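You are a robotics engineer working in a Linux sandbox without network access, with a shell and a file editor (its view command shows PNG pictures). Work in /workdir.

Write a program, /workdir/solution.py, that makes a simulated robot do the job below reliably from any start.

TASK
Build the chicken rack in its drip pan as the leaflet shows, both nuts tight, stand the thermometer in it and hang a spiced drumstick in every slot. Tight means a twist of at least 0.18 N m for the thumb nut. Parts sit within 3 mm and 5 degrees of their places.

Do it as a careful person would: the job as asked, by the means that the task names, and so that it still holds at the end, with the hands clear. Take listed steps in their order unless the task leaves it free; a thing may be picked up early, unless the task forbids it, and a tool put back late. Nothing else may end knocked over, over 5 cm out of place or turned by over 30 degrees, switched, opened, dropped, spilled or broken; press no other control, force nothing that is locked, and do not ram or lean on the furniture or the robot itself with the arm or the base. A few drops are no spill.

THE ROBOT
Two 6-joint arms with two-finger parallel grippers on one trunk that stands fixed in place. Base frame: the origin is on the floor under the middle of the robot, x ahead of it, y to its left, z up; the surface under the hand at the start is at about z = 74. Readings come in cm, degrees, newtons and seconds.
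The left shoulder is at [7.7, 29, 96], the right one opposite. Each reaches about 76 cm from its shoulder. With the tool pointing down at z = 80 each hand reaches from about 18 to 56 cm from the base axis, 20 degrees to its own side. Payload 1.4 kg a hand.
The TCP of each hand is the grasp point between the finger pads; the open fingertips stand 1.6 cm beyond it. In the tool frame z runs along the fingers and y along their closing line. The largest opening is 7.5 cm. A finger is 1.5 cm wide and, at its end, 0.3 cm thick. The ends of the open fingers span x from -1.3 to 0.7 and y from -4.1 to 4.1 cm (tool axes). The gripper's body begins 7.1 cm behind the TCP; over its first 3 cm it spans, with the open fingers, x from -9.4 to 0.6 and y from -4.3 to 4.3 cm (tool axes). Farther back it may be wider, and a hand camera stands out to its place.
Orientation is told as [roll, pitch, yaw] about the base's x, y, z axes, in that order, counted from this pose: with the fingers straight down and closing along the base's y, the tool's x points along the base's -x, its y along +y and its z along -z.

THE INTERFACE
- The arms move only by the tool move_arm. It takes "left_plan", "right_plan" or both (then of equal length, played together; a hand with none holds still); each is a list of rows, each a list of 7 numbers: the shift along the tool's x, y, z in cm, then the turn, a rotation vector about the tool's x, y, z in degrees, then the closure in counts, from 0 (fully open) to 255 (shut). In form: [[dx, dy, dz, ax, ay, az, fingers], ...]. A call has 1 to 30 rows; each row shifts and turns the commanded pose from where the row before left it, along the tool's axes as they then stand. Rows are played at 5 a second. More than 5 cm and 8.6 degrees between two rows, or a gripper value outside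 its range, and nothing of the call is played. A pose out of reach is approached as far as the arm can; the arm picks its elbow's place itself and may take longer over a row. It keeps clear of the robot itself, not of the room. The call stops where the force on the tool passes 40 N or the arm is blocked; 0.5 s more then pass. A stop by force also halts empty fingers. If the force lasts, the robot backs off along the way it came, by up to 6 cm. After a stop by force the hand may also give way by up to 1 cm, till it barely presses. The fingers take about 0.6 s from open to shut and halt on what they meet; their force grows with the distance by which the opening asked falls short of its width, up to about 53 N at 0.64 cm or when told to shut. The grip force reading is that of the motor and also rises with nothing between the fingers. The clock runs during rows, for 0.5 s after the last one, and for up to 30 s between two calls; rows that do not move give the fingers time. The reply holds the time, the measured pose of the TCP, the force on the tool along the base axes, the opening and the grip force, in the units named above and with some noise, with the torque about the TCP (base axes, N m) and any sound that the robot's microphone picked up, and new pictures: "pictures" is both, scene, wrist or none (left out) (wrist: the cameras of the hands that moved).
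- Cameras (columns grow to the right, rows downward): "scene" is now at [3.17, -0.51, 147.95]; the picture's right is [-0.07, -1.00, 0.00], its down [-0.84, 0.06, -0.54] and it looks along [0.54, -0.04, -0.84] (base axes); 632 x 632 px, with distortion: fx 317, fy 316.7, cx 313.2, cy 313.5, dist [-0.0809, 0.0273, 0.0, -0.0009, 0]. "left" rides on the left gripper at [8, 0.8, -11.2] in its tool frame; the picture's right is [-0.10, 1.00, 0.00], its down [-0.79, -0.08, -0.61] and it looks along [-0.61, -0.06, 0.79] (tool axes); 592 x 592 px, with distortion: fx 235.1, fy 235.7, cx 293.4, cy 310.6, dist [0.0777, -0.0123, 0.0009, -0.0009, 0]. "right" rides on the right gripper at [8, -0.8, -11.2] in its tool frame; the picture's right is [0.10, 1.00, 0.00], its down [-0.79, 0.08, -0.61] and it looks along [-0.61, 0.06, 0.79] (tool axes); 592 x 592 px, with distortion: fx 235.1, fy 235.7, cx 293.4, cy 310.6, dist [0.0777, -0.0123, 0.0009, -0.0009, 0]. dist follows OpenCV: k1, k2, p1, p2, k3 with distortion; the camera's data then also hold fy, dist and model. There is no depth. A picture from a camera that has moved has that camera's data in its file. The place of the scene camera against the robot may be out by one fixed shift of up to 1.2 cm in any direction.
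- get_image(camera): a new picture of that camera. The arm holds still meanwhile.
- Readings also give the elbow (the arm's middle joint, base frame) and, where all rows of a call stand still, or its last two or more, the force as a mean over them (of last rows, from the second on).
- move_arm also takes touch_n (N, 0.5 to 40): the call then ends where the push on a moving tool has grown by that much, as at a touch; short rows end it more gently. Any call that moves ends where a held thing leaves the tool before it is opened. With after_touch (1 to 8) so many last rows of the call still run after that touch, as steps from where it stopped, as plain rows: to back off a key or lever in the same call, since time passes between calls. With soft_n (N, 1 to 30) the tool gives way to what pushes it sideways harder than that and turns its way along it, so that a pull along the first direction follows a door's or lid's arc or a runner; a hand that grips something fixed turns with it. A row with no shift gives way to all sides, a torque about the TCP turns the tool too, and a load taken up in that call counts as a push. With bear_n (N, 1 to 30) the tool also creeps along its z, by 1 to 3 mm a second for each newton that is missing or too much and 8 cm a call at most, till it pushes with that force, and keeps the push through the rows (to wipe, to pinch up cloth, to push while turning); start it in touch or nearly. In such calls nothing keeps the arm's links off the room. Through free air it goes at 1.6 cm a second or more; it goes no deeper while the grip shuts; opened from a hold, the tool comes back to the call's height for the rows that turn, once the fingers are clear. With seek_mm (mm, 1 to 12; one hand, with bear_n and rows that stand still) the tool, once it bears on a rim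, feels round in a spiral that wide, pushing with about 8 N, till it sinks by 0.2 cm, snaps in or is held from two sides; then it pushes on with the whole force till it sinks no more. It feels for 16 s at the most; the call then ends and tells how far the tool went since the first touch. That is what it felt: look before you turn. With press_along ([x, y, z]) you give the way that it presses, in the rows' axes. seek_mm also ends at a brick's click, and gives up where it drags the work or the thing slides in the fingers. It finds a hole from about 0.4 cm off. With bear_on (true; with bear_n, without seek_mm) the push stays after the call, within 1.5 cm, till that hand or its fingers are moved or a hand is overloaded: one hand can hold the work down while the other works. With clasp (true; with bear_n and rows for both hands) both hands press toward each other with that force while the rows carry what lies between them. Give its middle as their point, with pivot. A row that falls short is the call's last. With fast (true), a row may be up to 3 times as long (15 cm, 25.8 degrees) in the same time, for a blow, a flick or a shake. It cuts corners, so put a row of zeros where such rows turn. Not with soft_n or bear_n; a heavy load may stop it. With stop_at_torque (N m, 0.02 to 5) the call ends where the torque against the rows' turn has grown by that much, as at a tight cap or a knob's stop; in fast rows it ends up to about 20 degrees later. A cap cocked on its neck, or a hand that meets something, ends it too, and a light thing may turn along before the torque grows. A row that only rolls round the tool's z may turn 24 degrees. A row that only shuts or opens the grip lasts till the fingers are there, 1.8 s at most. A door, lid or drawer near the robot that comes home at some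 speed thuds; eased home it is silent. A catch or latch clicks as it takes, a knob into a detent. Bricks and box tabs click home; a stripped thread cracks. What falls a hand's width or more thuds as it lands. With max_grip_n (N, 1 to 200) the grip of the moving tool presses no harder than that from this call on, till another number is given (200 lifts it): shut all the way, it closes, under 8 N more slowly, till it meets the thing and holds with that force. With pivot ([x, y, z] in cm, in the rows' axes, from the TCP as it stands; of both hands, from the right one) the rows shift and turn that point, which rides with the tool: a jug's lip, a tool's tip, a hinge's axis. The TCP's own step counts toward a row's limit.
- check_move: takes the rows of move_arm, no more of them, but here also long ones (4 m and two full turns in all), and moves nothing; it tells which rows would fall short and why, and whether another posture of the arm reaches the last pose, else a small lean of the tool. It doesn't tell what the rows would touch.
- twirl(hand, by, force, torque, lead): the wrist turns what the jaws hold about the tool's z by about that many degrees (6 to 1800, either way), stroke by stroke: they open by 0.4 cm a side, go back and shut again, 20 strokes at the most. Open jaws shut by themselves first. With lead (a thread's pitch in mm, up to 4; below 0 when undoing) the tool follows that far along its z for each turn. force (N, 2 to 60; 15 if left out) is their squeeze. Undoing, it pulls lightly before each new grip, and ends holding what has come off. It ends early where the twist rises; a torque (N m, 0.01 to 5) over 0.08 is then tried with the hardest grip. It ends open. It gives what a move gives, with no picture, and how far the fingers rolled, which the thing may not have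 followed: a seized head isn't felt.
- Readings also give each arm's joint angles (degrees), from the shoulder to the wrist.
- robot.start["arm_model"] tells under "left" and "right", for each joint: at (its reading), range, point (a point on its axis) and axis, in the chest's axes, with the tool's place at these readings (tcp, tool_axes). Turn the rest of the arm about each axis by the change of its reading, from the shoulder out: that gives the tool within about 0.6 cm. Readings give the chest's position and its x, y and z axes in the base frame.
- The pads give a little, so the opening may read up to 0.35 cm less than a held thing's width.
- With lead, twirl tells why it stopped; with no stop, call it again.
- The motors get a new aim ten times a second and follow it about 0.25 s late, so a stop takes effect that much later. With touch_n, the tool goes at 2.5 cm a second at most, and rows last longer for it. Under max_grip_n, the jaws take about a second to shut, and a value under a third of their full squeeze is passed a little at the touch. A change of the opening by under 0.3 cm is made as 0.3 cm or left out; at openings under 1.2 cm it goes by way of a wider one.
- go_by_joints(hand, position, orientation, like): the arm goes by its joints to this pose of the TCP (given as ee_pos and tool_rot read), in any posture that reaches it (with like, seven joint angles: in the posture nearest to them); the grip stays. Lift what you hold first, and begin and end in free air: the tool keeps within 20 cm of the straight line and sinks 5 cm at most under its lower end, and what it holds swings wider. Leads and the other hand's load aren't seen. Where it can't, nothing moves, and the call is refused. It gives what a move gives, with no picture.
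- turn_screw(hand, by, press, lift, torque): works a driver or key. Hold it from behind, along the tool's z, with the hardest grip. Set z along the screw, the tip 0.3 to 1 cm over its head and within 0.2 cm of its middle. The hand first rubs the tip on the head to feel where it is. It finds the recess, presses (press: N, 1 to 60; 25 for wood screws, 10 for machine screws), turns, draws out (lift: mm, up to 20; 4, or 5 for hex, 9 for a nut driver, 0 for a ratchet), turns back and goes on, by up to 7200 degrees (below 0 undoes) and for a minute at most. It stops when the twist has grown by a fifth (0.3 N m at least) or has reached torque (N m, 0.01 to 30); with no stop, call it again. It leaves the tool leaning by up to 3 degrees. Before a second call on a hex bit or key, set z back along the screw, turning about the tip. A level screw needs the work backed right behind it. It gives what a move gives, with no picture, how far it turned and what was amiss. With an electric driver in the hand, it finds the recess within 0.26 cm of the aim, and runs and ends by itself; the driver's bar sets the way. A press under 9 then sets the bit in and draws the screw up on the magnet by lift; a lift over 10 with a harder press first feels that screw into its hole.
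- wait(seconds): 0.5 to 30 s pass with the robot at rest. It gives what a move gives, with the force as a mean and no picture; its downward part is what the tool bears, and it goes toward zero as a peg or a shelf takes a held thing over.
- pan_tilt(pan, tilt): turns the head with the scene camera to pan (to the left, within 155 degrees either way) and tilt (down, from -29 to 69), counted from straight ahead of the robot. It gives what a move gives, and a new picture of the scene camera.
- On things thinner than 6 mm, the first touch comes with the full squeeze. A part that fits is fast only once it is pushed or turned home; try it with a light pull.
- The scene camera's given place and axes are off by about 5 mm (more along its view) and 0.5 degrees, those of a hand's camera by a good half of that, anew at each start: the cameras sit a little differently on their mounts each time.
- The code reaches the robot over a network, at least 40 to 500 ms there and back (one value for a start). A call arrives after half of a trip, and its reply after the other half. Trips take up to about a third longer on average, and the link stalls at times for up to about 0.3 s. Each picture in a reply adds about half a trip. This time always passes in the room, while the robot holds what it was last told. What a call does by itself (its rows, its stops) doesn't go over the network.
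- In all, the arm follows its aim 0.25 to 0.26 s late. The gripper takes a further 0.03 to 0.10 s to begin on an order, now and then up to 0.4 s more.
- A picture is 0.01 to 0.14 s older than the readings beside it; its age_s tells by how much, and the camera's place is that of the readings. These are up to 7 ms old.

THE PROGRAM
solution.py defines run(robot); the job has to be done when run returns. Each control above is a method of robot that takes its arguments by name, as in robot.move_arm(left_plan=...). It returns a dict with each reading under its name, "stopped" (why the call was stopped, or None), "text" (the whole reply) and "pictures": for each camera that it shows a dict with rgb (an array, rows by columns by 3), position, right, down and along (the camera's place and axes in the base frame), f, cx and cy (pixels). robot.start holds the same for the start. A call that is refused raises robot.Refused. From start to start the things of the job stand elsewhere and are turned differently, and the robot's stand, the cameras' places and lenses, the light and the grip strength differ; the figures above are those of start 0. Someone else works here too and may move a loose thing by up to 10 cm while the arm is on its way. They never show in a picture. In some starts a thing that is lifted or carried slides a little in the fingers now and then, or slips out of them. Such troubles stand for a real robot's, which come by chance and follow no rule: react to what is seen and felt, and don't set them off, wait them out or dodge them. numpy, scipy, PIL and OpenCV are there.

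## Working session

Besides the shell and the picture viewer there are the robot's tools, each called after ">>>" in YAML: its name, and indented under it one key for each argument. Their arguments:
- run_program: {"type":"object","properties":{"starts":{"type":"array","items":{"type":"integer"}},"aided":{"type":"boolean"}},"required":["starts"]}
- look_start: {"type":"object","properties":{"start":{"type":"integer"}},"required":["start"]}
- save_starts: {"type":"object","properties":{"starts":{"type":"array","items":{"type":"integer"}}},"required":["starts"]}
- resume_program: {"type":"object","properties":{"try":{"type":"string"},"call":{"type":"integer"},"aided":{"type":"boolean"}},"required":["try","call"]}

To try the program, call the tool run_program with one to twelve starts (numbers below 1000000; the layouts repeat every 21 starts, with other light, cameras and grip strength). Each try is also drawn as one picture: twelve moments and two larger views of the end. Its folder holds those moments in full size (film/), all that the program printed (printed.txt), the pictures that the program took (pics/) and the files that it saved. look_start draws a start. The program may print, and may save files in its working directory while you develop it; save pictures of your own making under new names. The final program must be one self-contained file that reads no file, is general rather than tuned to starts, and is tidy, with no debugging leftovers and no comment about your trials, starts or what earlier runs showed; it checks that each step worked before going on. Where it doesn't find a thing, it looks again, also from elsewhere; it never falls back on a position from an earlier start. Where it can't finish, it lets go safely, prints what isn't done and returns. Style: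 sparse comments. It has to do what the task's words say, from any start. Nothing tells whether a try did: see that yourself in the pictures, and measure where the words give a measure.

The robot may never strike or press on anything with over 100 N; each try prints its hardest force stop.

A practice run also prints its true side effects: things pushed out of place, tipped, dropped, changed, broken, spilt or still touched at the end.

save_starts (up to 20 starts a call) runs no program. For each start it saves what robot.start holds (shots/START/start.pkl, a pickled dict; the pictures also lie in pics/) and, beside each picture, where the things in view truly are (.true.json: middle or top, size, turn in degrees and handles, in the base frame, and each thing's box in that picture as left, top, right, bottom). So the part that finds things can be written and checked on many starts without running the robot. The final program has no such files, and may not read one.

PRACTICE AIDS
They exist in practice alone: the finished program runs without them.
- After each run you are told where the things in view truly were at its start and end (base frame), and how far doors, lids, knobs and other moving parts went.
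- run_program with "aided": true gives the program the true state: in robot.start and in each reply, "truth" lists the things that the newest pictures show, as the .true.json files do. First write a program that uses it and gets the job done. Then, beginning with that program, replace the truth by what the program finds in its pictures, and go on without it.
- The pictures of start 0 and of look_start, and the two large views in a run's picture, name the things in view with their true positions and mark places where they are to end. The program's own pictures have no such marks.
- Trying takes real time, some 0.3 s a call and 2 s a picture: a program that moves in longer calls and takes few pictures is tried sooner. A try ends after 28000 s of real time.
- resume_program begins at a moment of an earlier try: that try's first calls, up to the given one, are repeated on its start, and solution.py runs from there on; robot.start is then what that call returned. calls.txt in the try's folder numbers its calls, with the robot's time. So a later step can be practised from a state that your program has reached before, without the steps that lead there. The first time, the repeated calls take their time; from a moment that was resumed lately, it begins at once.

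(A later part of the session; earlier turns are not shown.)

```bash
cd /workdir && cat src/h_motion.py src/i_grasp.py
```

```text
# ---------------------------------------------------------------- moving

# By how many degrees a joint trails its aim: friction, its growth with the load, sag, and ripples of both.
DRAG = np.array([[0.4, 0.5, 0.45, 0.5, 0.62, 0.53], [0, 0.14, 0.13, 0.06, 0.19, 0], [0, -0.03, -0.03, -0.01, -0.09, 0],
                 [0] * 6, [0] * 6])
DRAG_SD = np.outer([0.1, 0.03, 0.02, 0.12, 0.14], [0.8, 1, 1.3, 1.2, 1, 1])
RUN_UP = 0.7
STIFFNESS = np.radians([80, 80, 80, 10, 10, 10])
LEVER = np.radians([45, 45, 35, 24, 18, 10])
MARGIN = 3.0
SWAY = 1.0


class Trouble(Exception):
    """A step did not work and has to be tried afresh."""


def eased(n):
    return 0.5 - 0.5 * np.cos(np.linspace(0, math.pi, n + 1)[1:])


class Arm:
    """Moves one arm between true poses, allowing for its errors and for the friction of its soft joints."""

    def __init__(self, robot, world, hand):
        self.robot, self.world, self.hand = robot, world, hand
        self.other = HANDS[hand == 'left']
        self.aim = world.told[hand]
        self.adrift = False
        self.closure = 0
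        self.drag, self.drag_doubt = np.r_[DRAG.ravel(), 0], np.diag(np.r_[DRAG_SD.ravel(), 0] ** 2)
        self.reply = robot.start

    @property
    def q(self):
        return self.world.joints(self.hand)

    @property
    def tool(self):
        return self.world.pose(self.hand)

    @property
    def load(self):
        return self.world.held(self.hand)

    @property
    def width(self):
        return self.world.width[self.hand]

    @property
    def force(self):
        return np.array(self.reply[self.hand + '_force'])

    def solve(self, T):
        return inverse(self.hand, inv(self.world.base(self.hand)) @ T)

    def balls(self, hand, postures, own):
        T, points, axes = chain(hand, np.asarray(postures))
        centres = np.concatenate([arm_balls(hand, points, axes),
                                  own[:, :3] @ T[:, :3, :3].transpose(0, 2, 1) + T[:, None, :3, 3]], 1)
        return apply(self.world.base(hand), centres.reshape(-1, 3)), np.tile(np.r_[ARM_RADII, own[:, 3]], len(T))

    def clearance(self, postures, width=None, skip=(), load=None, apart=1.5, enough=MARGIN + 1):
        """The least room about the arm and its load at each posture."""
        own = gripper_shape(round(self.width if width is None else width, 1)).balls
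        if load:
            own = np.r_[own, np.c_[apply(load.local, load.shape.balls[:, :3]), load.shape.balls[:, 3]]]
        P, r = self.balls(self.hand, postures, own)
        room = STAND.distance(P, r + enough)
        room.reshape(len(postures), -1)[:, :3] = ARM_RADII[:3] + enough
        for t in self.world.things:
            if t.known and t not in skip and t.parent != self.hand:
                room = t.shape.distance(apply(inv(self.world.pose(t)), P), room)
        if apart:
            Q, s = self.balls(self.other, [self.world.joints(self.other)], gripper_shape(OPEN).balls[::2])
            room = np.minimum(room, (cdist(P, Q) - s - apart).min(1))
        return (room - r).reshape(len(postures), -1).min(1)

    def route(self, goal):
        """Postures that lead to the goal by straight moves of the joints, clear of everything."""
        ends, rng = np.array([self.q, goal]), self.world.rng
        room, ups, care = self.clearance(ends, load=self.load), forward(self.hand, ends)[:, 2, :3], 1.0

        def free(a, b):
            Q = np.linspace(a, b, 2 + int(norm((b - a) * LEVER) / 1.5))
            if self.load and cdist(forward(self.hand, Q)[:, 2, :3], ups).sum(1).max() > norm(ups[0] - ups[1]) + SWAY / care:
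                return False
            away = np.linalg.norm((Q[:, None] - ends) * LEVER, axis=2)
            need = (np.minimum(0.7 * room, room - 0.1) + 0.12 * care * away).min(1)
            return (self.clearance(Q, load=self.load) >= np.minimum(need, MARGIN * care)).all()

        def nearest(tree, q):
            return min(tree, key=lambda branch: norm((branch[-1] - q) * LEVER))

        if free(*ends):
            return [goal]
        trees = [[[ends[0]]], [[goal]]]
        for i in range(2500):
            mine, other, care = trees[i % 2], trees[1 - i % 2], 1 / (1 + i / 1200)
            aim = ends[0] + rng.random() * (goal - ends[0]) + rng.normal([0, -15, -5, 0, 0, 0], 8 + i % 121 / 4)
            branch = nearest(mine, aim)
            step = np.clip(aim, *LIMITS.T) - branch[-1]
            q = branch[-1] + step * min(1, rng.choice([5, 12, 30]) / (norm(step * LEVER) + 1e-6))
            if free(branch[-1], q):
                mine.append(branch + [q])
                rest = nearest(other, q)
                if free(q, rest[-1]):
                    path, short = (mine[-1] + rest[::-1])[::-1 if i % 2 else 1], []
                    while len(path) > 1:
                        path = path[next(k for k in range(len(path) - 1, 0, -1) if k == 1 or free(path[0], path[k])):]
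                        short.append(path[0])
                    return short
        raise Trouble('no free way for the %s arm' % self.hand)

    def call(self, control, **arguments):
        try:
            self.reply = getattr(self.robot, control)(**arguments)
        except self.robot.Refused as refusal:
            raise Trouble(str(refusal)) from None
        self.world.read(self.reply)
        return self.reply['stopped'] or ('out of reach' in self.reply['text'] and 'out of reach')

    def rebase(self):
        """After a stop the commanded pose is not known, so it is set anew to the pose as read."""
        position, orientation, joints = (self.reply[self.hand + key] for key in ('_ee_pos', '_tool_rot', '_joint angles'))
        aim = tool_pose(self.reply, self.hand)
        with contextlib.suppress(Trouble):
            self.adrift = self.call('go_by_joints', hand=self.hand, position=position, orientation=orientation, like=joints)
            self.aim = aim

    def play(self, aims, rest=0, **options):
        if self.adrift and aims:
            self.rebase()
        rows, before = [], self.aim
        for T in aims:
            step, before = twist_of(inv(before) @ T), T
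            n = max(1, math.ceil(max(norm(step[:3]) / 4.9, norm(step[3:]) / 8.5) / (3 if options.get('fast') else 1)))
            rows += [np.r_[turn(-step[3:] * k / n) @ step[:3], step[3:]] / n for k in range(n)]
        rows += [np.zeros(6)] * rest
        for k in range(0, len(rows), 30):
            plan = [[*map(float, row), self.closure] for row in rows[k:k + 30]]
            stopped = self.call('move_arm', **{self.hand + '_plan': plan}, **options)
            if stopped:
                self.aim, self.adrift = tool_pose(self.reply, self.hand), True
                raise Trouble(stopped)
            self.aim = functools.reduce(np.matmul, map(twist, rows[k:k + 30]), self.aim)

    def lead(self, q, side):
        """How the lead of the aim over each joint, as it slides to that side, depends on the drag."""
        burden = self.world.burden(self.hand, q) / STIFFNESS
        own = weight_torque(self.hand, q) / STIFFNESS
        terms = side, side * abs(own + self.drag[-1] * burden), own, side, np.ones(6)
        return np.c_[np.hstack([np.diag(term) for term in terms]), -burden]

    def expect(self, mass):
        self.drag_doubt[-1] = self.drag_doubt[:, -1] = 0
        self.drag[-1], self.drag_doubt[-1, -1] = mass, (0.4 * mass) ** 2

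    def learn(self, moved, run):
        """Updates the drag after a free move; run is how far each joint went since it last turned round."""
        keep = np.r_[np.ones(18), np.tile(np.exp(-abs(moved) / 8 - abs(moved).max() / 30 - 0.1 * (run != 0)), 2), 1]
        self.drag *= keep
        P = self.drag_doubt * np.outer(keep, keep) + np.diag((1 - keep ** 2) * np.r_[DRAG_SD.ravel(), 0] ** 2)
        slid = (abs(run) > 0.9 * RUN_UP) & (self.q[2] > 30)
        H = self.lead(self.world.q[self.hand], np.sign(run))[slid]
        trail = (inverse(self.hand, self.aim) - inverse(self.hand, self.world.told[self.hand]))[slid]
        K = P @ H.T @ np.linalg.inv(H @ P @ H.T + 0.1 ** 2 * np.eye(len(H)))
        self.drag += K @ np.clip(trail - H @ self.drag, -0.9, 0.9)
        self.drag_doubt = P - K @ H @ P

    def follow(self, path, rest=1, push=None, point=(0, 0, 0), **options):
        """Leads the joints through true postures, one for each row; a push, even of nought, means that it may touch."""
        world, hand = self.world, self.hand
        start, before, slack = world.q[hand], self.q, world.side[hand]
        frame = world.told[hand] @ inv(forward(hand, start))
        side, run, aims = np.zeros(6), np.zeros(6), []
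        for true, force in zip(path, np.zeros((len(path), 3)) + (0 if push is None else push)):
            step, before = true - before, true
            run = np.where(run * step < 0, 0, run) + step
            side, slack = np.clip(side + step / 0.08, -1, 1), np.clip(slack + step / 0.05, -1, 1)
            q = true - world.joint_error(hand, true, slack)
            aim = q + self.lead(q, side) @ self.drag + force_torque(hand, q, force, point) / STIFFNESS
            aims.append(frame @ forward(hand, np.clip(aim, LIMITS[:, 0] - 2.5, LIMITS[:, 1] + 2.5)))
        self.play(aims, rest, **options)
        self.learn(world.q[hand] - start, run * (push is None))

    def travel(self, goal):
        start = self.q
        for q in self.route(goal):
            rows = max(abs(q - start).max() / 4.5, norm((q - start) * LEVER) / 2.8)
            stops = np.linspace(start, q, 2 + int(rows / 22))
            for a, b in zip(stops, stops[1:]):
                self.follow([a + t * (b - a) for t in eased(3 + int(rows / (len(stops) - 1)))], 0)
            start = q

    def glide(self, goal, pace=0.7, push=None, point=(0, 0, 0)):
        """A slow straight move of the tool."""
        A, B = self.tool @ pose(point), goal @ pose(point)
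        way = gap(A, B)
        steps = eased(3 + int(max(norm(way[:3]), norm(way[3:]) / 6) / pace))
        path = self.solve(np.array([between(A, B, t) @ inv(pose(point)) for t in steps]))
        if spare(path).min() < -5:
            raise Trouble('that is beyond the reach of the %s arm' % self.hand)
        self.follow(path, 1, push, point)

    def rates(self, point):
        return jacobian(self.hand, self.q, apply(forward(self.hand, self.q), point))

    def settle(self, goal, point, within, along=Z, tries=5):
        """Corrects by as few joints as will do, until a point of the tool lies on the given line through its goal."""
        scale = np.eye(6)
        scale[:2, 2] = -along[:2] / along[2]
        scale /= np.array(within)[:, None]
        first = abs(scale @ gap(self.tool, goal, point)).max()
        for k in range(tries):
            miss, J = scale @ gap(self.tool, goal, point), scale @ self.rates(point)
            if abs(miss).max() < 1 + 0.1 * k:
                break
            steps = [np.linalg.solve(J.T @ J + np.diag(reluctance), J.T @ miss)
                     for reluctance in itertools.product((0.1, 1e9), repeat=6)]
            scatter = 0.1 * np.linalg.norm(J, axis=0) * [1, 1.6, 2, 1.2, 1, 1] + 0.15
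            self.nudge(min(steps, key=lambda s: norm(np.r_[miss - J @ s, scatter[abs(s) > 1e-3], 0.2 * s])))
        return first

    def nudge(self, step):
        """A joint sticks in a short step, so it takes a run-up from the side from which it came last."""
        goal = self.q + step * min(1, 4 / (abs(step).max() + 1e-9))
        short = (abs(step) > 1e-3) & (abs(step) < RUN_UP)
        start = np.where(short, goal - np.copysign(RUN_UP + 0.5 * abs(step), self.world.side[self.hand]), self.q)
        self.follow([start] * (2 if short.any() else 0) + [start + t * (goal - start) for t in eased(3)])

    def dip(self, depth, point):
        """Lowers a point of the tool by the shoulder alone, so that no other joint slips."""
        step = -depth / self.rates(point)[2, 1] * np.eye(6)[1]
        self.follow([self.q + t * step for t in eased(4)], 1, 0 * Z)

    def stir(self, goal, point, size, force, swing=0):
        """Bears down lightly on a point of the tool and leads it round a growing spiral, turning to and fro."""
        give = 0.573 * (self.rates(point)[2] ** 2 / STIFFNESS).sum()
        t = np.linspace(0.1, 1, 27)
        u = t[:, None] * (Rz(1080 * t + self.world.rng.uniform(0, 360)) @ X)
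        u = np.r_[u, [0.3 * u[-1], 0 * Z]]
        push = force * np.cross(Z, u) * np.sign(size) - min(1.3 + 0.3 / give, 6) * Z
        turns = Rz(swing * np.sin(np.linspace(0, 2 * math.pi, len(u))))
        path = [pose(apply(goal, point) + v * size, R @ goal[:3, :3]) @ inv(pose(point)) for v, R in zip(u, turns)]
        self.follow(self.solve(np.array(path)), 1, push, point)

    def press(self, force, point=PAD):
        """Holds the posture and gives that force; with none, nothing springs when the fingers open."""
        self.follow([self.q], 0, force, point)

    def jaws(self, width, force=200):
        self.closure = int(np.clip(round(255 * (1 - width / OPEN)), 0, 255))
        self.play([], 1, max_grip_n=force)


# ---------------------------------------------------------------- choosing grips

BACK = 4.5
Grip = collections.namedtuple('Grip', 'pose width cost')
Reach = collections.namedtuple('Reach', 'cost spin away opening')


def fan(point, closing, width, depths, cost):
    """Grips on one point from all sides; a depth says how far beyond the TCP that point lies."""
    first = -X if closing[2] else -Z
    for a in range(0, 360, 8):
        z = turn(a * closing) @ first
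        for y in (closing, -closing) if point[0] or point[1] else (closing,):
            for k, depth in enumerate(depths):
                yield Grip(pose(np.array(point) - depth * z, np.c_[np.cross(y, z), y, z]), width, cost + 0.4 * k)


GRIPS = {kind: [grip for line in lines for grip in fan(*line)] for kind, lines in {
    'pan': [((15.75, 0, 1.5), X, 0.3, [1.1], 0)] + [((x, 7.75, 1.5), Y, 0.3, [1.1], 1) for x in (-9, 0, 9)],
    'upright': [((0, 0, 14.6), Y, 4.0, [0.5], 0.5), ((0, 0, 14.6), X, 2.2, [0.5], 0.5), ((0, 0, 11.5), Y, 2.2, [0.5], 0),
                ((0, 0, 11.5), X, 1.0, [0.5], 0), ((0, 0, 6), Y, 2.2, [0.7], 0)],
    'brace': [((x, 0, 0.1), Y, 1.2, [1.1, 1.3], x / 3) for x in (0, 3, 6, 9)],
    'rail': [((x, 0, 1.2), Y, 0.8, [0.9, 1.2], x / 2 - 1.5) for x in (3, 5.5, 8)] + [((0, 0, 1.4), Y, 2.0, [0.8, 1.1], 1)],
    'nut': [((0, 0, 1.2), Y, 2.85, [0.8, 1.1], 0)],
    'thermometer': [((0, 0, 3.55), Y, 3.6, [0.8], 0), ((1.1, 0, 3.55), Z, 1.2, [1.1], 2)]
    + [((0, 0, z), Y, 0.34, [1.0], 2 - z / 3) for z in (1.5, -1, -3)],
    'drumstick': [((0, 0, KNOB), Y, 2.25, [0.8], 0), ((0, 0, SHANK), Y, 1.25, [0.9], 2)],
}.items()}


def spins(kind, T):
    """The turns that leave a thing looking the same."""
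    if kind in ROUND:
        level = heading(T[2, :2])
        return [pose(R=Rz(level + a)) for a in range(0, 360, 12)]
    return [pose(R=Rz(a) @ Rx(b)) for a in (0, 180) for b in ((0, 90, 180, 270) if kind == 'brace' else (0,))]


def strain(q):
    """A cost for postures near the joints' ends, where nothing is left for corrections."""
    return 3 * (np.maximum(1 - spare(q) / [10, 10, 20, 10, 25, 15], 0) ** 2).sum(-1)


def reaches(arm, thing, way, slack, grips):
    """For each of the grips with which the arm can lead the thing along a way and let go, how best to do it."""
    if not grips:
        return {}
    T, carried = way[-1], np.array(way[:-1]) @ inv(way[-1])
    names, grips, turns = list(grips), list(grips.values()), np.array(spins(thing.kind, T))
    which = np.array(list(itertools.product(range(len(grips)), range(len(turns)))))
    tools = T @ turns[which[:, 1]] @ np.array([g.pose for g in grips])[which[:, 0]]
    keep = np.flatnonzero(tools[:, 2, 2] < 0.2)
    keep = np.repeat(keep[spare(arm.solve(tools[keep])).min(1) > 0], 3)
    which, tools = which[keep], tools[keep]
    back, across = -tools[:, :3, 2], tools[:, :3, 1]
    share = np.resize([0.5, 0, 1], len(keep))[:, None]
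    away = unit((1 - share) * back + share * unit(Z - across[:, 2:] * across + 0.1 * back))
    stations = np.repeat(tools[:, None], 3 + len(carried), 1)
    stations[:, :3, :3, 3] += away[:, None] * [[0], [BACK / 2], [BACK]]
    stations[:, 3:] = carried @ stations[:, 3:]
    Q = arm.solve(stations)
    widths, best = np.array([g.width for g in grips])[which[:, 0]], {}
    for width in np.unique(widths):
        rows = np.flatnonzero((widths == width) & (spare(Q).min((1, 2)) > 0))
        balls, room = gripper_shape(round(width + slack, 1)).balls, np.full(len(rows), 2.5)
        for k in range(Q.shape[1]):
            if len(rows):
                free = arm.clearance(Q[rows, k], width + slack, [thing], apart=0, enough=2.5) - 0.6 * (k == 2)
                if k < 3:
                    M = inv(T) @ stations[rows, k]
                    P = balls[:, :3] @ M[:, :3, :3].transpose(0, 2, 1) + M[:, None, :3, 3]
                    own = thing.shape.distance(P.reshape(-1, 3), np.tile(balls[:, 3] + 1, len(rows)))
                    own = (own.reshape(len(rows), -1) - balls[:, 3]).min(1)
                    free = np.minimum(free, np.maximum(own, 5 * own - 2.2))
                room = np.minimum(room, free)
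                rows, room = rows[room > 0.5], room[room > 0.5]
        costs = strain(Q[rows]).max(1, initial=0) + 0.8 / room + 4 * across[rows, 2] ** 2 + 0.5 * (1 - back[rows, 2])
        for row, cost in zip(rows, costs):
            i, k = which[row]
            if names[i] not in best or cost < best[names[i]].cost - 0.02:
                best[names[i]] = Reach(cost, turns[k], away[row], width + slack)
    return best


def sweep(arm, nut, centre, grip):
    """The widest range of headings, high to low, through which the arm can turn a nut with that grip."""
    headings = np.arange(0, 360, 4)
    Q = arm.solve(np.array([pose(centre, R) for R in Rz(headings)]) @ grip)
    free = (spare(Q) > [3, 3, 7, 3, 12, 5]).all(1)
    if free.any():
        free[free] = arm.clearance(Q[free], 4.2, [nut], apart=0, enough=1) > 0.45
    runs = [(np.roll(free, -i).argmin() - 1, i) for i in range(len(free))]
    steps, i = max(runs)
    return headings[i] + 4 * steps, headings[i]


def room_for(world, thing, T):
    """The least room between a thing in that pose and what else stands on the ground."""
    P, r = apply(T, thing.shape.balls[:, :3]), thing.shape.balls[:, 3]
    below = ('table', 'board') if (P[:, 2] - r).min() > TABLE + 0.6 else ('table',)
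    others = [t for t in world.things if t.known and thing not in (t, t.parent) and t.kind not in below]
    return min((t.shape.distance(apply(inv(world.pose(t)), P), r + 5) - r).min() for t in others)


def resting_places(world, thing, rests):
    """Free places on the table, or for food on a board, in random order."""
    rng, balls = world.rng, thing.shape.balls
    for k in range(9000):
        T = pose((rng.uniform(23, 58), rng.uniform(-55, 50), TABLE), Rz(rng.uniform(0, 360))) @ rests[k % len(rests)]
        P = apply(T, balls[:, :3])
        feet = (P[P[:, 2] - balls[:, 3] < TABLE + 0.4, None] + 1.3 * circle(6)).reshape(-1, 3)
        height = BOARD if thing.kind == 'drumstick' and k < 7000 else 0
        if on_table(world, np.r_[P, feet], 3).all() and (ground(world, feet) == TABLE + height).all():
            if room_for(world, thing, shifted(T, height * Z)) > 2.2:
                yield shifted(T, height * Z)
```

```bash
cd /workdir && ls runs | tail -30; for s in 1 14; do echo "=== $s"; grep -n "far nut" runs/029_start$s/dbg.txt | head -3; awk '/STEP the far nut/{f=1} f' runs/029_start$s/dbg.txt | cut -c1-220 | head -42; done
```

```text
026_start1
026_start10
026_start2
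026_start4
026_start5
026_start6
026_start7
026_start8
026_start9
027_start11
027_start12
027_start13
027_start14
027_start15
027_start16
027_start17
027_start19
028_start13
029_start0
029_start1
029_start10
029_start11
029_start12
029_start14
029_start19
029_start2
029_start4
029_start5
029_start7
029_start8
=== 1
188: 346 STEP the far nut 815.8 550.8
233: 443 STEP the far nut 1055.0 1030.0
272: 524 STEP the far nut 1242.7 1288.1
 346 STEP the far nut 815.8 550.8
 346 PLAN nut 1s right w 2.85 4.5 at [ 32. -38.  76.] q [ -41.   31.  136.   25.   36. -104.] to [62. -6. 91.] q [21. 42. 79.  5. 78. -8.] cost 1.8 1.2 3.4
 353 see r inn 0.19 pa7 up7 br9 ra8 bl7 d7656637 | nu 0.83 moved 0.03/0.1
 355 see r inn 0.11 pa9 up9 up7 ra6 bl6 d69567 | nu 0.90 moved 0.02/0.1
 357 see r inn 0.07 up7 ra8 bl9 d88667 | nu 0.95 moved 0.02/0.0
 359 jaws (0, 30) 2.81 28.8
 361 see r inn 0.16 pa7 up6 br9 ra7 bl8 d985566 | nu 0.97 moved 0.72/3.0
 367 see rl inn 0.12 0.14 up8 ra8 up9 br7 th8 bl9 d99699 | pa 0.78 moved 0.04/0.0 | nu 0.96 moved 0.70/0.5
 370 see rl inn 0.09 0.09 up9 ra7 up9 br7 th6 d599699 | pa 0.82 moved 0.01/0.0 | nu 0.97 moved 0.00/0.1
 370   over [-0.04 -0.06 -0.25  0.03  0.56 -0.19]
 372   felt [ 0.13  0.38  0.21  0.14  0.24 -0.26] [-2.5 -0.5  1.8]
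 374 see rl inn 0.06 0.08 up9 ra8 up9 br7 th5 d59999 | pa 0.81 moved 0.01/0.0 | nu 1.00 moved 0.12/0.3
 374   felt [ 0.11  0.43  0.14  0.01  0.37 -0.13] [-2.5 -0.5  1.8]
 377 see rl inn 0.07 0.08 up8 ra8 up9 br7 th4 d99997 | pa 0.81 moved 0.01/0.0 | nu 0.97 moved 0.02/0.0
 377   over [ 0.11  0.43  0.06  0.12  0.02 -0.1 ]
 380 settle [0.11 0.43 0.06] [-0.01 -0.06  0.09] [0.   0.05 0.12] [0.02 0.02 0.13]
 382 see rl inn 0.03 0.10 up8 ra8 up9 br7 th5 d9999 | pa 0.80 moved 0.01/0.0 | nu 1.00 moved 0.01/0.1
 382   over [ 0.05  0.01  0.13 -0.41  0.52 -1.56]
 383   down [ 0.05  0.   -0.41 -0.73  1.36 -1.61] [-0.7  0.4  0.8] [0.1  0.04 1.  ]
 385 see rl inn 0.09 0.10 up8 ra8 up9 br7 th5 d999998 | pa 0.76 moved 0.01/0.0 | nu 0.97 moved 0.01/0.3
 385   seen [-0.01 -0.04 -0.49 -1.02  1.69 -1.64]
 386   home [ 0.02 -0.04 -0.55 -1.04  1.73 -1.71] [-1.6 -0.7  1.4]
 391 see rl inn 0.15 0.12 up9 ra8 up8 br7 th8 bl7 d999975 | pa 0.81 moved 0.01/0.0 | nu 0.98 moved 0.11/0.6
 391   left [-0.05 -0.06  0.01] [-0.   -0.04  0.01]
 391 TURN right 68 12 48.00000000010321
 394 see r inn 0.21 up9 br9 ra9 d | pa 0.85 moved 0.01/0.0 | nu 0.98 moved 0.01/0.2
 397 see r inn 0.24 up8 br9 ra7 nu9 d56796 | pa 0.83 moved 0.06/0.0
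 402 settle [-0.19 -0.31 -0.19] [0.47 0.16 1.01] [-0.09  0.02 -0.69] [0.18 0.06 1.17] [ 0.24  0.14 -0.65] [-0.    0.04  0.01]
 403 jaws (0, 30) 0.07 0.0
 403 TROUBLE the fingers missed the nut ['fit_nut2244', 'tighten2306']
 410 see r inn 0.36 pa8 up8 br7 ra8 d99
 413 see r inn 0.10 pa7 up8 br7 ra7 th8 bl9 d
 414 find nut 1s 0.31(62,-12) 0.27(63,1) 0.24(59,-5) 0.17(48,0)
 417 see r inn 0.06 pa7 up6 br8 ra9 th6 bl9 d699 | nu 0.51 moved 1.70/0.0
 420 see r inn 0.09 pa8 up8 br9 ra7 d898
 422 see r inn 0.07 pa8 up9 up8 br7 ra8 nu5 d69998
 423 find nut 1s 0.24(59,-12) 0.22(46,-23) 0.21(59,-7) 0.20(50,-1)
 428 see l inn 0.04 pa7 up8 ra9 d997
 430 see l inn 0.14 pa9 up8 br5 ra7 d997
 431 find nut 1s 0.23(63,1) 0.14(58,1) 0.14(51,19) 0.12(60,-3)
 435 see r inn 0.03 pa8 up9 up8 br8 ra8 d9899957
 437 see r inn 0.16 pa8 up7 up9 br7 ra9 d99998
=== 14
196: 354 STEP the far nut 681.7 443.4
271: 524 STEP the far nut 1049.4 1037.1
300: 580 STEP the far nut 1109.5 1178.1
 354 STEP the far nut 681.7 443.4
 354 PLAN nut 1s right w 2.85 4.5 at [ 43. -39.  76.] q [-23.  32. 127.  -4.  59. -47.] to [55. -1. 92.] q [ 34.  49.  56.  41. 111.  28.] cost 1.0 1.0 2.4
 360 see r inn 0.14 pa8 up8 br4 ra8 th9 bl9 d7898999 | nu 0.98 moved 0.01/0.0
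 362 see r inn 0.07 pa6 up9 br8 ra8 th9 bl8 d887589 | nu 0.98 moved 0.00/0.0
 364 see r inn 0.05 pa5 br6 ra8 th9 bl9 d3678 | nu 0.95 moved 0.00/0.0
 366 jaws (0, 30) 2.81 25.8
 368 see r inn 0.01 pa7 up8 br7 ra8 bl9 d9798899 | nu 1.00 moved 0.10/0.3
 377 see rl inn 0.07 0.09 up8 ra8 br7 th8 bl8 d759 | pa 0.85 moved 0.02/0.1 | nu 0.92 moved 0.15/0.9
 380 see rl inn 0.11 0.06 up8 ra8 br7 th8 bl8 d789 | pa 0.77 moved 0.01/0.0 | nu 0.83 moved 0.00/0.4
 380   over [ 0.09 -0.1  -0.08  0.12  0.06  0.34]
 382   felt [ 0.14  0.28  0.04 -0.07  0.29  0.3 ] [-1.6 -1.1  1.3]
 384 see rl inn 0.04 0.04 ra8 up8 br7 th8 bl8 d779 | pa 0.82 moved 0.02/0.0 | nu 0.76 moved 0.03/0.4
 384   felt [ 0.16  0.31  0.05  0.08 -0.01  0.31] [-1.6 -1.1  1.3]
 387 see rl inn 0.02 0.03 up8 ra8 br8 th8 bl8 d779 | pa 0.87 moved 0.01/0.0 | nu 0.85 moved 0.22/1.2
 387   over [0.05 0.37 0.17 0.48 0.24 1.33]
 389 settle [0.05 0.37 0.17] [ 0.05 -0.    0.18] [0.04 0.01 0.15]
 391 see rl inn 0.06 0.03 up8 ra8 br7 th8 bl8 d779 | pa 0.80 moved 0.01/0.0 | nu 0.93 moved 0.01/0.2
 391   over [ 0.06  0.04  0.22 -1.85  0.32  4.2 ]
 392   down [ 0.04  0.02 -0.27 -2.37  1.13  4.25] [-0.5 -0.9  0.5] [0.1  0.07 1.  ]
 393   down [ 0.03 -0.   -0.42 -2.48  1.29  4.23] [-1.8 -0.6 -0.8] [0.1  0.07 1.  ]
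 395 see rl inn 0.10 0.04 up6 ra8 br7 th8 bl8 d799 | pa 0.83 moved 0.02/0.1 | nu 0.97 moved 0.02/0.3
 395   seen [ 0.04  0.04 -0.52 -1.96  1.23  4.18]
 396   home [ 0.02  0.06 -0.55 -1.89  1.3   4.26] [-2.9 -2.1  0.1]
 401 see rl inn 0.02 0.02 up8 ra7 br7 th8 bl8 d889 | pa 0.78 moved 0.02/0.0 | nu 0.99 moved 0.09/1.1
 401   left [ 0.   -0.04 -0.01] [ 0.05 -0.01 -0.02]
 401 TURN right 428 344 40.00000000013661
 404 see r inn 0.08 up6 br8 ra7 d6 | pa 0.75 moved 0.01/0.0 | nu 1.00 moved 0.01/0.1
 407 see r inn 0.08 up8 br7 ra8 nu9 d669 | pa 0.83 moved 0.01/0.0
 408 jaws (0, 30) 2.78 26.3
 409   stroke 84 at 344 sum 84 h 0.55 [-0.12  0.05  0.08  0.13  0.71] [-2.1 -3.1  1.4] [0.07, 0.05, 0.06] 2.81 0.00
 415 settle [ 0.37 -0.34  0.14] [ 0.07 -0.48  0.03] [ 0.17 -0.17  0.18] [ 0.19 -0.3   0.13] [0.01 0.03 0.06]
 416 jaws (0, 30) 2.78 26.4
 417   stroke 82 at 344 sum 166 h 0.53 [-0.1   0.01  0.09 -0.33 -0.09] [-2.5 -2.4  0.1] [-0.18, 0.01, 0.05] 2.78 0.00
 423 settle [ 0.46 -0.2   0.14] [ 0.53 -0.12  0.72] [0.03 0.06 0.3 ] [0.16 0.01 0.46] [-0.09 -0.07  0.02]
 424 jaws (0, 30) 2.73 26.3
 425   stroke 86 at 344 sum 253 h 0.50 [-0.15  0.08 -0.15  0.68  0.48] [-2.3 -2.5 -0.3] [0.03, 0.06, 0.06] 2.73 0.00
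 432 settle [ 0.27 -0.25 -0.03] [-0.05  0.    0.23] [ 0.45 -0.23  0.65] [0.03 0.06 0.39] [0.21 0.11 0.36] [0.2  0.1  0.41]
 433 jaws (0, 30) 2.81 26.5
 434   stroke 85 at 344 sum 338 h 0.48 [ 0.14 -0.02  0.4  -0.11  0.06] [-2.2 -1.4  0.5] [-0.15, 0.09, 0.06] 2.81 0.00
 437 see r inn 0.08 up8 br6 ra7 nu9 d959 | pa 0.84 moved 0.02/0.0
 442 settle [ 0.29 -0.34  0.28] [ 0.08 -0.2   0.45] [ 0.1  -0.05  0.5 ] [0.21 0.17 0.14] [-0.02 -0.04  0.29] [0.79 0.36 1.68]
 443 jaws (0, 30) 0.0 24.4
```

```bash
cd /workdir && cat src/d_arm.py; cat v/t20.py; v/py v/t20.py 029_start1 right 392 404
```

```text
# ---------------------------------------------------------------- the arms

UPPER, FORE, WRIST, BEND = 26.4, 25.22, 7.4, 13.77
TCP = np.array([4.4, 0, 16.65])
LIMITS = np.array([(-110, 110), (-45, 110), (24, 149), (-85, 85), (10, 170), (-115, 115)], float)
OPEN = 7.5
TIP = 1.6


def shoulder(hand):
    return np.array([6, 30 * SIDE[hand], 96.0])


def chain(hand, q):
    """The tool's pose, and a point on each joint's axis with its direction, for one posture or many."""
    s, (q1, q2, q3, q4, q5, q6) = SIDE[hand], np.moveaxis(q, -1, 0)
    A = Rz(-s * q1)
    B = A @ Ry(q2 + q3 + q4 - 180)
    R = B @ Rx(s * (q5 - 90)) @ Rz(s * q6) @ DOWN
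    p1 = shoulder(hand) + 0 * A[..., 0]
    p2 = p1 + 2 * A[..., 0]
    p3 = p2 + UPPER * (A @ Ry(q2))[..., 2]
    p4 = p3 + FORE * (A @ Ry(q2 + q3 - BEND))[..., 2]
    p5 = p4 - WRIST * B[..., 2]
    T = np.zeros(R.shape[:-2] + (4, 4))
    T[..., :3, :3], T[..., :3, 3], T[..., 3, 3] = R, p5 + R @ TCP, 1
    axes = [-s * A[..., 2], A[..., 1], A[..., 1], A[..., 1], s * B[..., 0], -s * R[..., 2]]
    return T, np.stack([p1, p2, p3, p4, p5, p5], -2), np.stack(axes, -2)


def forward(hand, q):
    return chain(hand, q)[0]


def inverse(hand, T):
    """The joint angles for one pose or many; beyond reach the elbow comes out straight."""
    s = SIDE[hand]
    x, y, z = np.moveaxis(T[..., :3, 3] - T[..., :3, :3] @ TCP - shoulder(hand), -1, 0)
    swing = np.arctan2(y, x)
    M = Rz(-np.degrees(swing)) @ T[..., :3, :3] @ DOWN
    a = np.arctan2(M[..., 0, 2], M[..., 2, 2])
    r, z = np.hypot(x, y) - 2 + WRIST * np.sin(a), z + WRIST * np.cos(a)
    elbow = np.arccos(np.clip((r * r + z * z - UPPER ** 2 - FORE ** 2) / (2 * UPPER * FORE), -1, 1))
    lean = np.arctan2(r, z) - np.arctan2(FORE * np.sin(elbow), UPPER + FORE * np.cos(elbow))
    q = [-s * swing, lean, elbow, a - lean - elbow, -s * np.arcsin(np.clip(M[..., 1, 2], -1, 1)),
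         s * np.arctan2(M[..., 1, 0], M[..., 1, 1])]
    return np.degrees(np.stack(q, -1)) + [0, 0, BEND, 180 - BEND, 90, 0]


def spare(q):
    return np.minimum(q - LIMITS[:, 0], LIMITS[:, 1] - q)


def jacobian(hand, q, point):
    """Shift of a point on the tool and turn of the tool, in base axes, for a degree of each joint."""
    _, points, axes = chain(hand, q)
    return np.r_[np.radians(np.cross(axes, point - points)).T, axes.T]


def weight_torque(hand, q):
    """What the arm's own weight does to each joint, in N m."""
    T, points, axes = chain(hand, q)
    masses = [(1, 1.4, (points[1] + points[2]) / 2), (2, 0.9, (points[2] + points[3]) / 2), (3, 0.45, points[4]),
              (4, 0.4, points[4]), (5, 0.6, apply(T, [-4.3, 0, -9]))]
    torque = np.zeros(6)
    for last, mass, at in masses:
        arm = at - points[:last + 1]
        torque[:last + 1] += 0.0981 * mass * (arm[:, 0] * axes[:last + 1, 1] - arm[:, 1] * axes[:last + 1, 0])
    return torque


def force_torque(hand, q, force, point):
    """What a force on a point of the tool does to each joint."""
    return 0.573 * force @ jacobian(hand, q, apply(forward(hand, q), point))[:3]


@functools.lru_cache(maxsize=None)
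def gripper_shape(width):
    s = Shape(0.25)
    for a in (1, -1):
        def at(x, y, z):
            return np.array([x, a * (y + width / 2), z])
        s.edge(at(0.567, 0.277, TIP), at(0.615, 0.736, -1.12), a * Y, X, DARK, FACE)
        s.edge(at(0.615, 0.736, -1.12), at(0.648, 2.32, -5), a * Y, X, DARK, FACE)
        s.edge(at(-0.6, -0.03, TIP), at(-5.23, 0.22, -3.72), -a * Y, X, DARK, FACE)
        s.edge(at(0.567, -0.03, TIP), at(0.567, 0.277, TIP), Z, X, DARK, FACE)
        s.solid([at(x, y, TIP) for x in (-0.6, 0.57) for y in (0, 0.28)]
                + [at(x, y, -6) for x in (-7.4, 0.65) for y in (0.3, 2.8)])
        for x, y, z, r in [(0.35, 0.15, 1.35, 0.25), (-0.45, 0.15, 1.35, 0.25), (0.3, 0.25, 0.5, 0.3),
                           (-1.2, 0.25, 0.5, 0.3), (0.25, 0.35, -0.5, 0.35), (-2, 0.35, -0.5, 0.4),
                           (0.1, 0.6, -1.7, 0.5), (-3, 0.6, -1.8, 0.55), (-1.4, 0.6, -1.8, 0.55),
                           (-0.2, 1, -3.2, 0.8), (-4, 1, -3.3, 0.9), (-0.6, 1.5, -5.2, 1.3), (-3, 1.5, -5.2, 1.3),
                           (-5.6, 1.5, -5.2, 1.3), (-8, 1.4, -6.8, 1.4)]:
            s.beads(at(x, y, z), at(x, y, z), 1, r - 0.35 * (z > -2))
    half = max(4.3, width / 2 + 2.8)
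    s.block(-9.4, 0.65, -half, half, -7.2, -5.4)
    s.block(-9.4, 0.4, -4.5, 4.5, -8.7, -7.1)
    s.solid([p + [-4.4, 0, z] for p in 3.1 * circle(10) for z in (-8.5, -20)])
    for x in (-1, -4.4, -7.8):
        s.beads((x, -3, -7.3), (x, 3, -7.3), 3, 1.7)
    s.beads((-4.4, 0, -11), (-4.4, 0, -17), 3, 3.3)
    s.beads((0, 0, -12.1), (6, 0, -12.1), 4, 1.1)
    s.beads((8.7, 0, -12.1), (8.7, 0, -12.1), 1, 2.2)
    return s


ARM_RADII = np.array([4, 4, 4, 4.5, 6.5, 7.5, 6.5, 5.5, 4.5, 4.3, 4, 3.5])


def arm_balls(hand, points, axes):
    t = np.array([[0.2], [0.4], [0.6], [0.8], [1.0]])
    _, top, elbow, wrist, fork, _ = np.split(points, 6, -2)
    out = SIDE[hand] * axes[..., 4:5, :]
    return np.concatenate([top + t * (elbow - top), elbow + t * (wrist - elbow), fork + 5.5 * out,
                           (wrist + fork) / 2 + 3 * out], -2)

import pickle,sys,numpy as np
np.set_printoptions(precision=2,suppress=True,linewidth=200)
L=pickle.load(open('/workdir/runs/%s/log.pkl'%sys.argv[1],'rb')); h=sys.argv[2]
for i in range(int(sys.argv[3]),int(sys.argv[4])+1):
    n,kw,r=L[i]
    p=kw.get(h+'_plan')
    print(i,n,'%.1f'%r.get('time',0),len(p) if p else '',np.sum(p,0)[:6] if p else '',p[-1][6] if p else '',r.get(h+'_ee_pos'),r.get(h+'_tool_rot'),r.get(h+'_force'),r.get(h+'_ft_torque'),r.get(h+'_width'),(r.get('stopped') or '')[:15])
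392 move_arm 913.5 1 [0. 0. 0. 0. 0. 0.] 112 [60.41, -6.76, 96.54] [-3.9, -54.5, 40.0] [2.9, 0.7, 1.1] [0.0, 0.0, -0.04] 4.22 
393 move_arm 915.9 6 [ 0.47 -0.34  1.74 -4.41  5.15 -3.25] 112 [60.93, -6.57, 96.83] [-4.1, -50.2, 45.2] [-2.5, -0.3, -1.0] [0.0, 0.01, -0.02] 4.22 
394 get_image 0.0    None None None None None 
395 move_arm 919.8 10 [ 0.88  0.65  4.51  1.24 -1.86  0.42] 112 [62.41, -5.07, 92.8] [-4.0, -50.2, 45.0] [-2.2, -1.6, -0.5] [-0.03, 0.01, 0.02] 4.22 
396 move_arm 922.7 9 [  1.37  -0.86  -0.37 -22.15   0.51 -18.8 ] 112 [62.87, -5.72, 92.27] [-5.3, -49.2, 73.6] [-2.8, -0.2, -0.9] [0.0, -0.06, -0.02] 4.22 
397 get_image 0.0    None None None None None 
398 move_arm 925.4 4 [-1.68 -0.35 -0.53  0.98 -2.37 -1.82] 112 [63.26, -5.27, 93.51] [-7.7, -50.9, 76.6] [2.0, 1.4, 0.0] [-0.01, 0.06, 0.02] 4.22 
399 move_arm 927.6 4 [ 1.06  0.49  0.41 -0.76  1.76  1.44] 112 [62.74, -5.37, 91.74] [-4.5, -49.8, 74.2] [1.2, 0.3, 0.4] [-0.04, 0.02, 0.01] 4.22 
400 move_arm 929.8 6 [-0.96 -0.24 -0.63  0.47 -0.67 -1.77] 112 [62.95, -5.33, 93.85] [-7.5, -50.6, 76.7] [-2.1, -0.8, -0.8] [0.03, -0.01, 0.0] 4.22 
401 move_arm 931.7 4 [0.55 0.03 0.52 0.12 0.06 0.72] 112 [63.01, -5.25, 91.81] [-5.9, -50.3, 75.6] [2.5, 0.8, 2.7] [-0.01, 0.03, -0.03] 4.22 
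402 move_arm 934.0 6 [-0.7   0.22 -0.52 -0.69 -0.58  0.11] 112 [62.79, -5.37, 92.66] [-6.2, -50.2, 75.7] [-2.6, -0.4, -0.4] [-0.02, 0.0, 0.0] 4.22 
403 move_arm 936.7 1 [0. 0. 0. 0. 0. 0.] 255 [62.86, -5.09, 94.14] [-7.2, -51.2, 76.9] [0.6, -0.3, 1.9] [-0.02, 0.03, 0.0] 0.07 
404 move_arm 938.2 1 [0. 0. 0. 0. 0. 0.] 212 [62.9, -4.82, 94.12] [-7.3, -52.4, 77.7] [2.3, 1.5, 3.2] [-0.01, 0.07, -0.01] 1.28 
```

```bash
cd /workdir && v/py v/t20.py 029_start14 right 433 444; cat x/dev.py
```

```text
433 move_arm 821.2 1 [0. 0. 0. 0. 0. 0.] 255 [56.12, -1.63, 92.12] [0.2, -40.2, 69.4] [-1.6, -0.4, 0.2] [-0.01, -0.08, 0.03] 2.81 
434 move_arm 825.0 16 [ 0.13  0.97  0.44 56.59  1.52 64.9 ] 255 [55.75, -1.13, 92.31] [-1.5, -40.1, -14.6] [-2.2, -1.4, 0.5] [-0.15, 0.09, 0.06] 2.81 
435 move_arm 826.1 2 [-1.66  0.02 -1.08 -1.87 -0.76  0.41] 112 [56.04, -1.22, 92.78] [-0.7, -40.4, -15.6] [-3.3, -1.5, -0.5] [0.01, -0.02, -0.01] 4.21 
436 move_arm 829.5 14 [  0.8   -0.83   1.35 -55.66   1.51 -63.12] 112 [56.4, -2.1, 92.02] [0.1, -39.5, 67.2] [-2.9, -0.7, -1.3] [-0.03, 0.0, -0.01] 4.21 
437 get_image 0.0    None None None None None 
438 move_arm 831.7 6 [-0.8   0.76 -0.44  1.86  1.76 -0.88] 112 [56.01, -1.69, 92.17] [-1.0, -38.3, 68.5] [-2.2, -1.5, -1.0] [0.01, -0.03, 0.01] 4.21 
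439 move_arm 833.5 6 [ 0.2  -0.47  0.22  0.17 -0.99 -0.2 ] 112 [56.11, -1.62, 92.25] [-0.7, -38.9, 68.5] [-0.1, 0.4, -0.1] [0.0, 0.0, -0.02] 4.21 
440 move_arm 835.4 6 [-1.34  0.29 -1.27 -0.97 -2.35 -0.47] 112 [56.26, -1.51, 91.79] [0.1, -38.9, 68.2] [-1.3, 0.4, -1.4] [0.02, -0.03, -0.01] 4.21 
441 move_arm 837.2 6 [ 1.26 -0.1   0.62 -0.64  2.38 -0.23] 112 [56.07, -1.77, 91.95] [-0.1, -38.3, 69.2] [-2.5, -1.6, -0.4] [0.02, -0.01, -0.01] 4.21 
442 move_arm 839.0 6 [-1.16 -0.73 -0.34  1.58 -2.1  -0.97] 112 [56.83, -1.41, 93.33] [-2.1, -40.0, 70.1] [-2.7, -0.8, -0.7] [-0.07, 0.02, 0.0] 4.21 
443 move_arm 841.5 1 [0. 0. 0. 0. 0. 0.] 255 [56.84, -1.28, 93.45] [-2.1, -40.6, 70.6] [-1.5, -0.1, -0.1] [-0.01, 0.02, -0.03] 0.0 
444 move_arm 842.5 1 [0. 0. 0. 0. 0. 0.] 214 [56.85, -1.28, 93.45] [-2.1, -40.6, 70.6] [-0.7, -1.2, -0.1] [-0.01, -0.02, 0.02] 1.2 

# ---- development aids
import pickle, time, traceback
np.set_printoptions(precision=2, suppress=True, linewidth=190)
KIND={'drip pan':'pan','rack upright':'upright','cross brace':'brace','slotted rail':'rail','oven thermometer':'thermometer','spiced drumstick':'drumstick','thumb nut':'nut'}
MID={'pan':1,'upright':8.2,'brace':0,'rail':1,'thermometer':0,'drumstick':0,'nut':.9}
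def true_pose(t):
    k=KIND[t['name']]
    R=Rz(t['yaw'])@Rx(t['tilt']) if k in('drumstick','thermometer') else Rz(t['yaw']+90)
    return k,pose(np.array(t['centre'])-R[:,2]*MID[k],R)
class Recorder:
    def __init__(s, robot):
        s.robot=robot; s.Refused=robot.Refused; s.start=robot.start; s.log=[('start',{},s.pack(robot.start))]
    def pack(s,r):
        r=dict(r)
        if r.get('pictures'): r['pictures']={c:{**p,'rgb':BASE[0]+len(getattr(s,'log')) if 'log' in vars(s) else None} for c,p in r['pictures'].items()}
        return r
    def __getattr__(s,name):
        def f(**kw):
            r=getattr(s.robot,name)(**kw); s.log.append((name,kw,s.pack(r))); s.last=r; return r
        return f
    def save(s): pickle.dump(s.log,open('log.pkl','wb'))
def room18(w,truth):
    for t in truth:
        k,T=true_pose(t); w.put(next(a for a in w.all(k) if not a.known),T,lying(.04,.3))
    w.put(w.one('leaflet'),pose((59.96,-11.95,74),Rz(3.03)),lying(.3,.5)); w.put(w.one('block'),pose((50,-41,74)),lying(.1,.5))
    w.put(w.all('board')[0],pose((40.5,-25.65,74),Rz(1)),lying(.3,.5)); w.put(w.all('board')[1],pose((38.4,18.4,74),Rz(-2.7)),lying(.3,.5)); w.put(w.one('table'),pose((53,-3,74)),lying(.5,.2))
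LOG=open('dbg.txt','w'); REC=[]
def say(*a):
    print('%4d'%(len(REC[0].log)-1+BASE[0] if REC else 0),*a,file=LOG,flush=True)
def off(w,t,truth):
    T=w.pose(t); c=[U for k,U in map(true_pose,[a for a in truth or [] if a['name'] in KIND]) if k==t.kind and norm(U[:3,3]-T[:3,3])<5]
    if not c: return None
    m=[0,0,MID[t.kind]]; return min((apply(T,m)-apply(U,m) for U in c),key=norm)
def report(w,truth):
    for t in w.things:
        if t.kind!='drumstick' or not t.known: say('  ',t.kind,t.known and (w.pose(t)[:3,3],round(heading(w.pose(t)[:,0])),off(w,t,truth)))
def instrument(j,r):
    REC.append(r); w=j.world; look=j.look
    def look2(cameras,*things,**k):
        pre=snapshot(j); A=[w.pose(h) for h in cameras if h!='scene']; L=[t.local for t in things]; t0=time.time(); s=look(cameras,*things,**k); t0=time.time()-t0
        say('see',''.join(c[0] for c in cameras),'inn',*['%.2f'%norm(gap(a,w.pose(h))[:3]) for a,h in zip(A,[c for c in cameras if c!='scene'])],' '.join('%s%d'%(t.kind[:2],min(9,v*10)) for t,v in s.items() if t.kind not in('drumstick','board','leaflet') and t not in things),'d'+''.join('%d'%min(9,v*10) for t,v in s.items() if t.kind=='drumstick' and t not in things),
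            *['| %s %.2f moved %.2f/%.1f'%(t.kind[:2],s.get(t,-1),norm(gap(l,t.local)[:3]),norm(gap(l,t.local)[3:])) for t,l in zip(things,L)],*[off(w,t,r.last.get('truth'))-off(w,j.pan,r.last.get('truth')) for t in things if t is not j.pan and off(w,t,r.last.get('truth')) is not None and off(w,j.pan,r.last.get('truth')) is not None])
        for i,view in zip(range(-len(cameras),0),list(j.views)[-len(cameras):]):
            r.log[i][2]['world']=([(t.known,t.parent if not isinstance(t.parent,Thing) else w.things.index(t.parent),t.local) for t in w.things],w.x.copy(),view.readings,w.mount)
        if any(s.get(t,1)<.7 or norm(gap(l,t.local)[:3])>.3 for t,l in zip(things,L)): r.log[-1][2]['pre']=pre
        return s
    j.look=look2
    plan=j.plan
    def plan2(things,way):
        t0=time.time(); hop=plan(things,way); thing=hop.thing; T=w.pose(thing)@hop.take.spin@hop.grip.pose; U=hop.way[-1]@hop.give.spin@hop.grip.pose
        say('PLAN' if hop.way is way else 'DETOUR',thing.kind,'%.0fs'%(time.time()-t0),hop.arm.hand,'w',hop.grip.width,'%.1f'%hop.take.opening,'at',T[:3,3].round(),'q',hop.arm.solve(T).round(),'to',U[:3,3].round(),'q',hop.arm.solve(U).round(),'cost %.1f %.1f %.1f'%(hop.take.cost,hop.give.cost,hop.cost)); return hop
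    j.plan=plan2
    for a in j.arms.values():
        def wrap_(a=a,jaws=a.jaws,call=a.call):
            def jaws2(*x,**k): jaws(*x,**k); x[0]==0 and LOUD[0]<50 and say('jaws',x,a.width,a.reply[a.hand+'_grasp_force'])
            def call2(*x,**k):
                s=call(*x,**k); extra=[l for l in a.reply['text'].split('\n') if not l.startswith(('left_','right_','time','chest','head','left joints','right joints'))]
                if extra or s: say('TEXT',s,extra)
                return s
            def settle2(goal,point=(0,0,0),*x,settle=a.settle,**k):
                n=len(r.log); f=a.follow; L=[gap(goal,a.tool,point)]
                def f2(*y,**z): f(*y,**z); L.append(gap(goal,a.tool,point))
                a.follow=f2
                try: return settle(goal,point,*x,**k)
                finally:
                    del a.follow; len(L)>LOUD[0] and say("settle",*[l[:3] for l in L])
            a.jaws=jaws2; a.call=call2; a.settle=settle2
        wrap_()
    global find
    f0=find
    def find2(w,views,thing,*a,**k):
        t0=time.time(); f=f0(w,views,thing,*a,**k); g=[]
        for s,T in f:
            if all(norm(T[:3,3]-U[:3,3])>4 for _,U in g): g.append((s,T))
        say('find',thing.kind,'%.0fs'%(time.time()-t0),' '.join('%.2f(%.0f,%.0f)'%(s,T[0,3],T[1,3]) for s,T in g[:len(w.all(thing.kind))+2][-4:])); return f
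    find=find2
def stare(j,arm,point,way,near,far=None,spread=12):
    w=j.world; n=6000; rng=w.rng; d=unit(unit(way)+rng.normal(size=(n,3))*math.radians(spread)); x=unit(np.cross(rng.normal(size=(n,3)),d))
    C=np.tile(np.eye(4),(n,1,1)); C[:,:3,:3]=np.stack([x,np.cross(d,x),d],-1)@Rx(rng.uniform(-40,-5,n)); r=rng.uniform(near,far or near+3,n); C[:,:3,3]=point-d*r[:,None]
    Q=arm.solve(C@inv(w.mount[arm.hand])); ok=spare(Q).min(1)>2; Q,d,r=Q[ok],d[ok],r[ok]; ok=arm.clearance(Q,load=arm.load)>1.2; Q,d,r=Q[ok],d[ok],r[ok]
    arm.travel(Q[np.argmin(strain(Q)+20*(1-d@unit(way))+4*r/near)])
def snapshot(j):
    w=j.world; n=len(REC[0].log)-1+BASE[0]; idx=lambda p:w.things.index(p) if isinstance(p,Thing) else p
    return pickle.dumps(dict(n=n,things=[{**{k:v for k,v in vars(t).items() if k!='shape'},'parent':idx(t.parent)} for t in w.things],
           w={k:v for k,v in vars(w).items() if k not in('things','see')},arms={h:{k:({x:y for x,y in v.items() if x!='pictures'} if k=='reply' else v) for k,v in vars(a).items() if k not in('robot','world') and not callable(v)} for h,a in j.arms.items()},
           job={k:v for k,v in vars(j).items() if isinstance(v,(int,float,np.ndarray,str))},hop=j.hop and (j.hop.cost,idx(j.hop.thing),j.hop.arm.hand,tuple(j.hop.grip),tuple(j.hop.take),tuple(j.hop.give),j.hop.way)))
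def checkpoint(j,name):
    n=len(REC[0].log)-1+BASE[0]; open('ck%d.pkl'%n,'wb').write(snapshot(j))
BASE=[0]; LOUD=[2]
def restore(j,path):
    if '@' in path: path,i=path.split('@'); d=pickle.loads(pickle.load(open(path+'/log.pkl','rb'))[int(i)][2]['ck'])
    else: d=pickle.load(open(path,'rb'))
    w=j.world; vars(w).update(d['w']); BASE[0]=d['n']; vars(j).update(d['job'])
    for t,v in zip(w.things,d['things']):
        vars(t).update(v)
        if isinstance(t.parent,int): t.parent=w.things[t.parent]
    for h,a in j.arms.items(): vars(a).update(d['arms'][h])
    h=d.get('hop'); j.hop=h and Hop(h[0],w.things[h[1]],j.arms[h[2]],Grip(*h[3]),Reach(*h[4]),Reach(*h[5]),h[6])
def begin(robot,resume=None):
    r=Recorder(robot)
    if resume:
        s=pickle.load(open('/workdir/shots/0/start.pkl','rb')); r.start={**s,**{k:v for k,v in robot.start.items() if k!='pictures'}}
    j=Job(r)
    if resume: restore(j,'/workdir/runs/'+resume)
    instrument(j,r); return r,j
```

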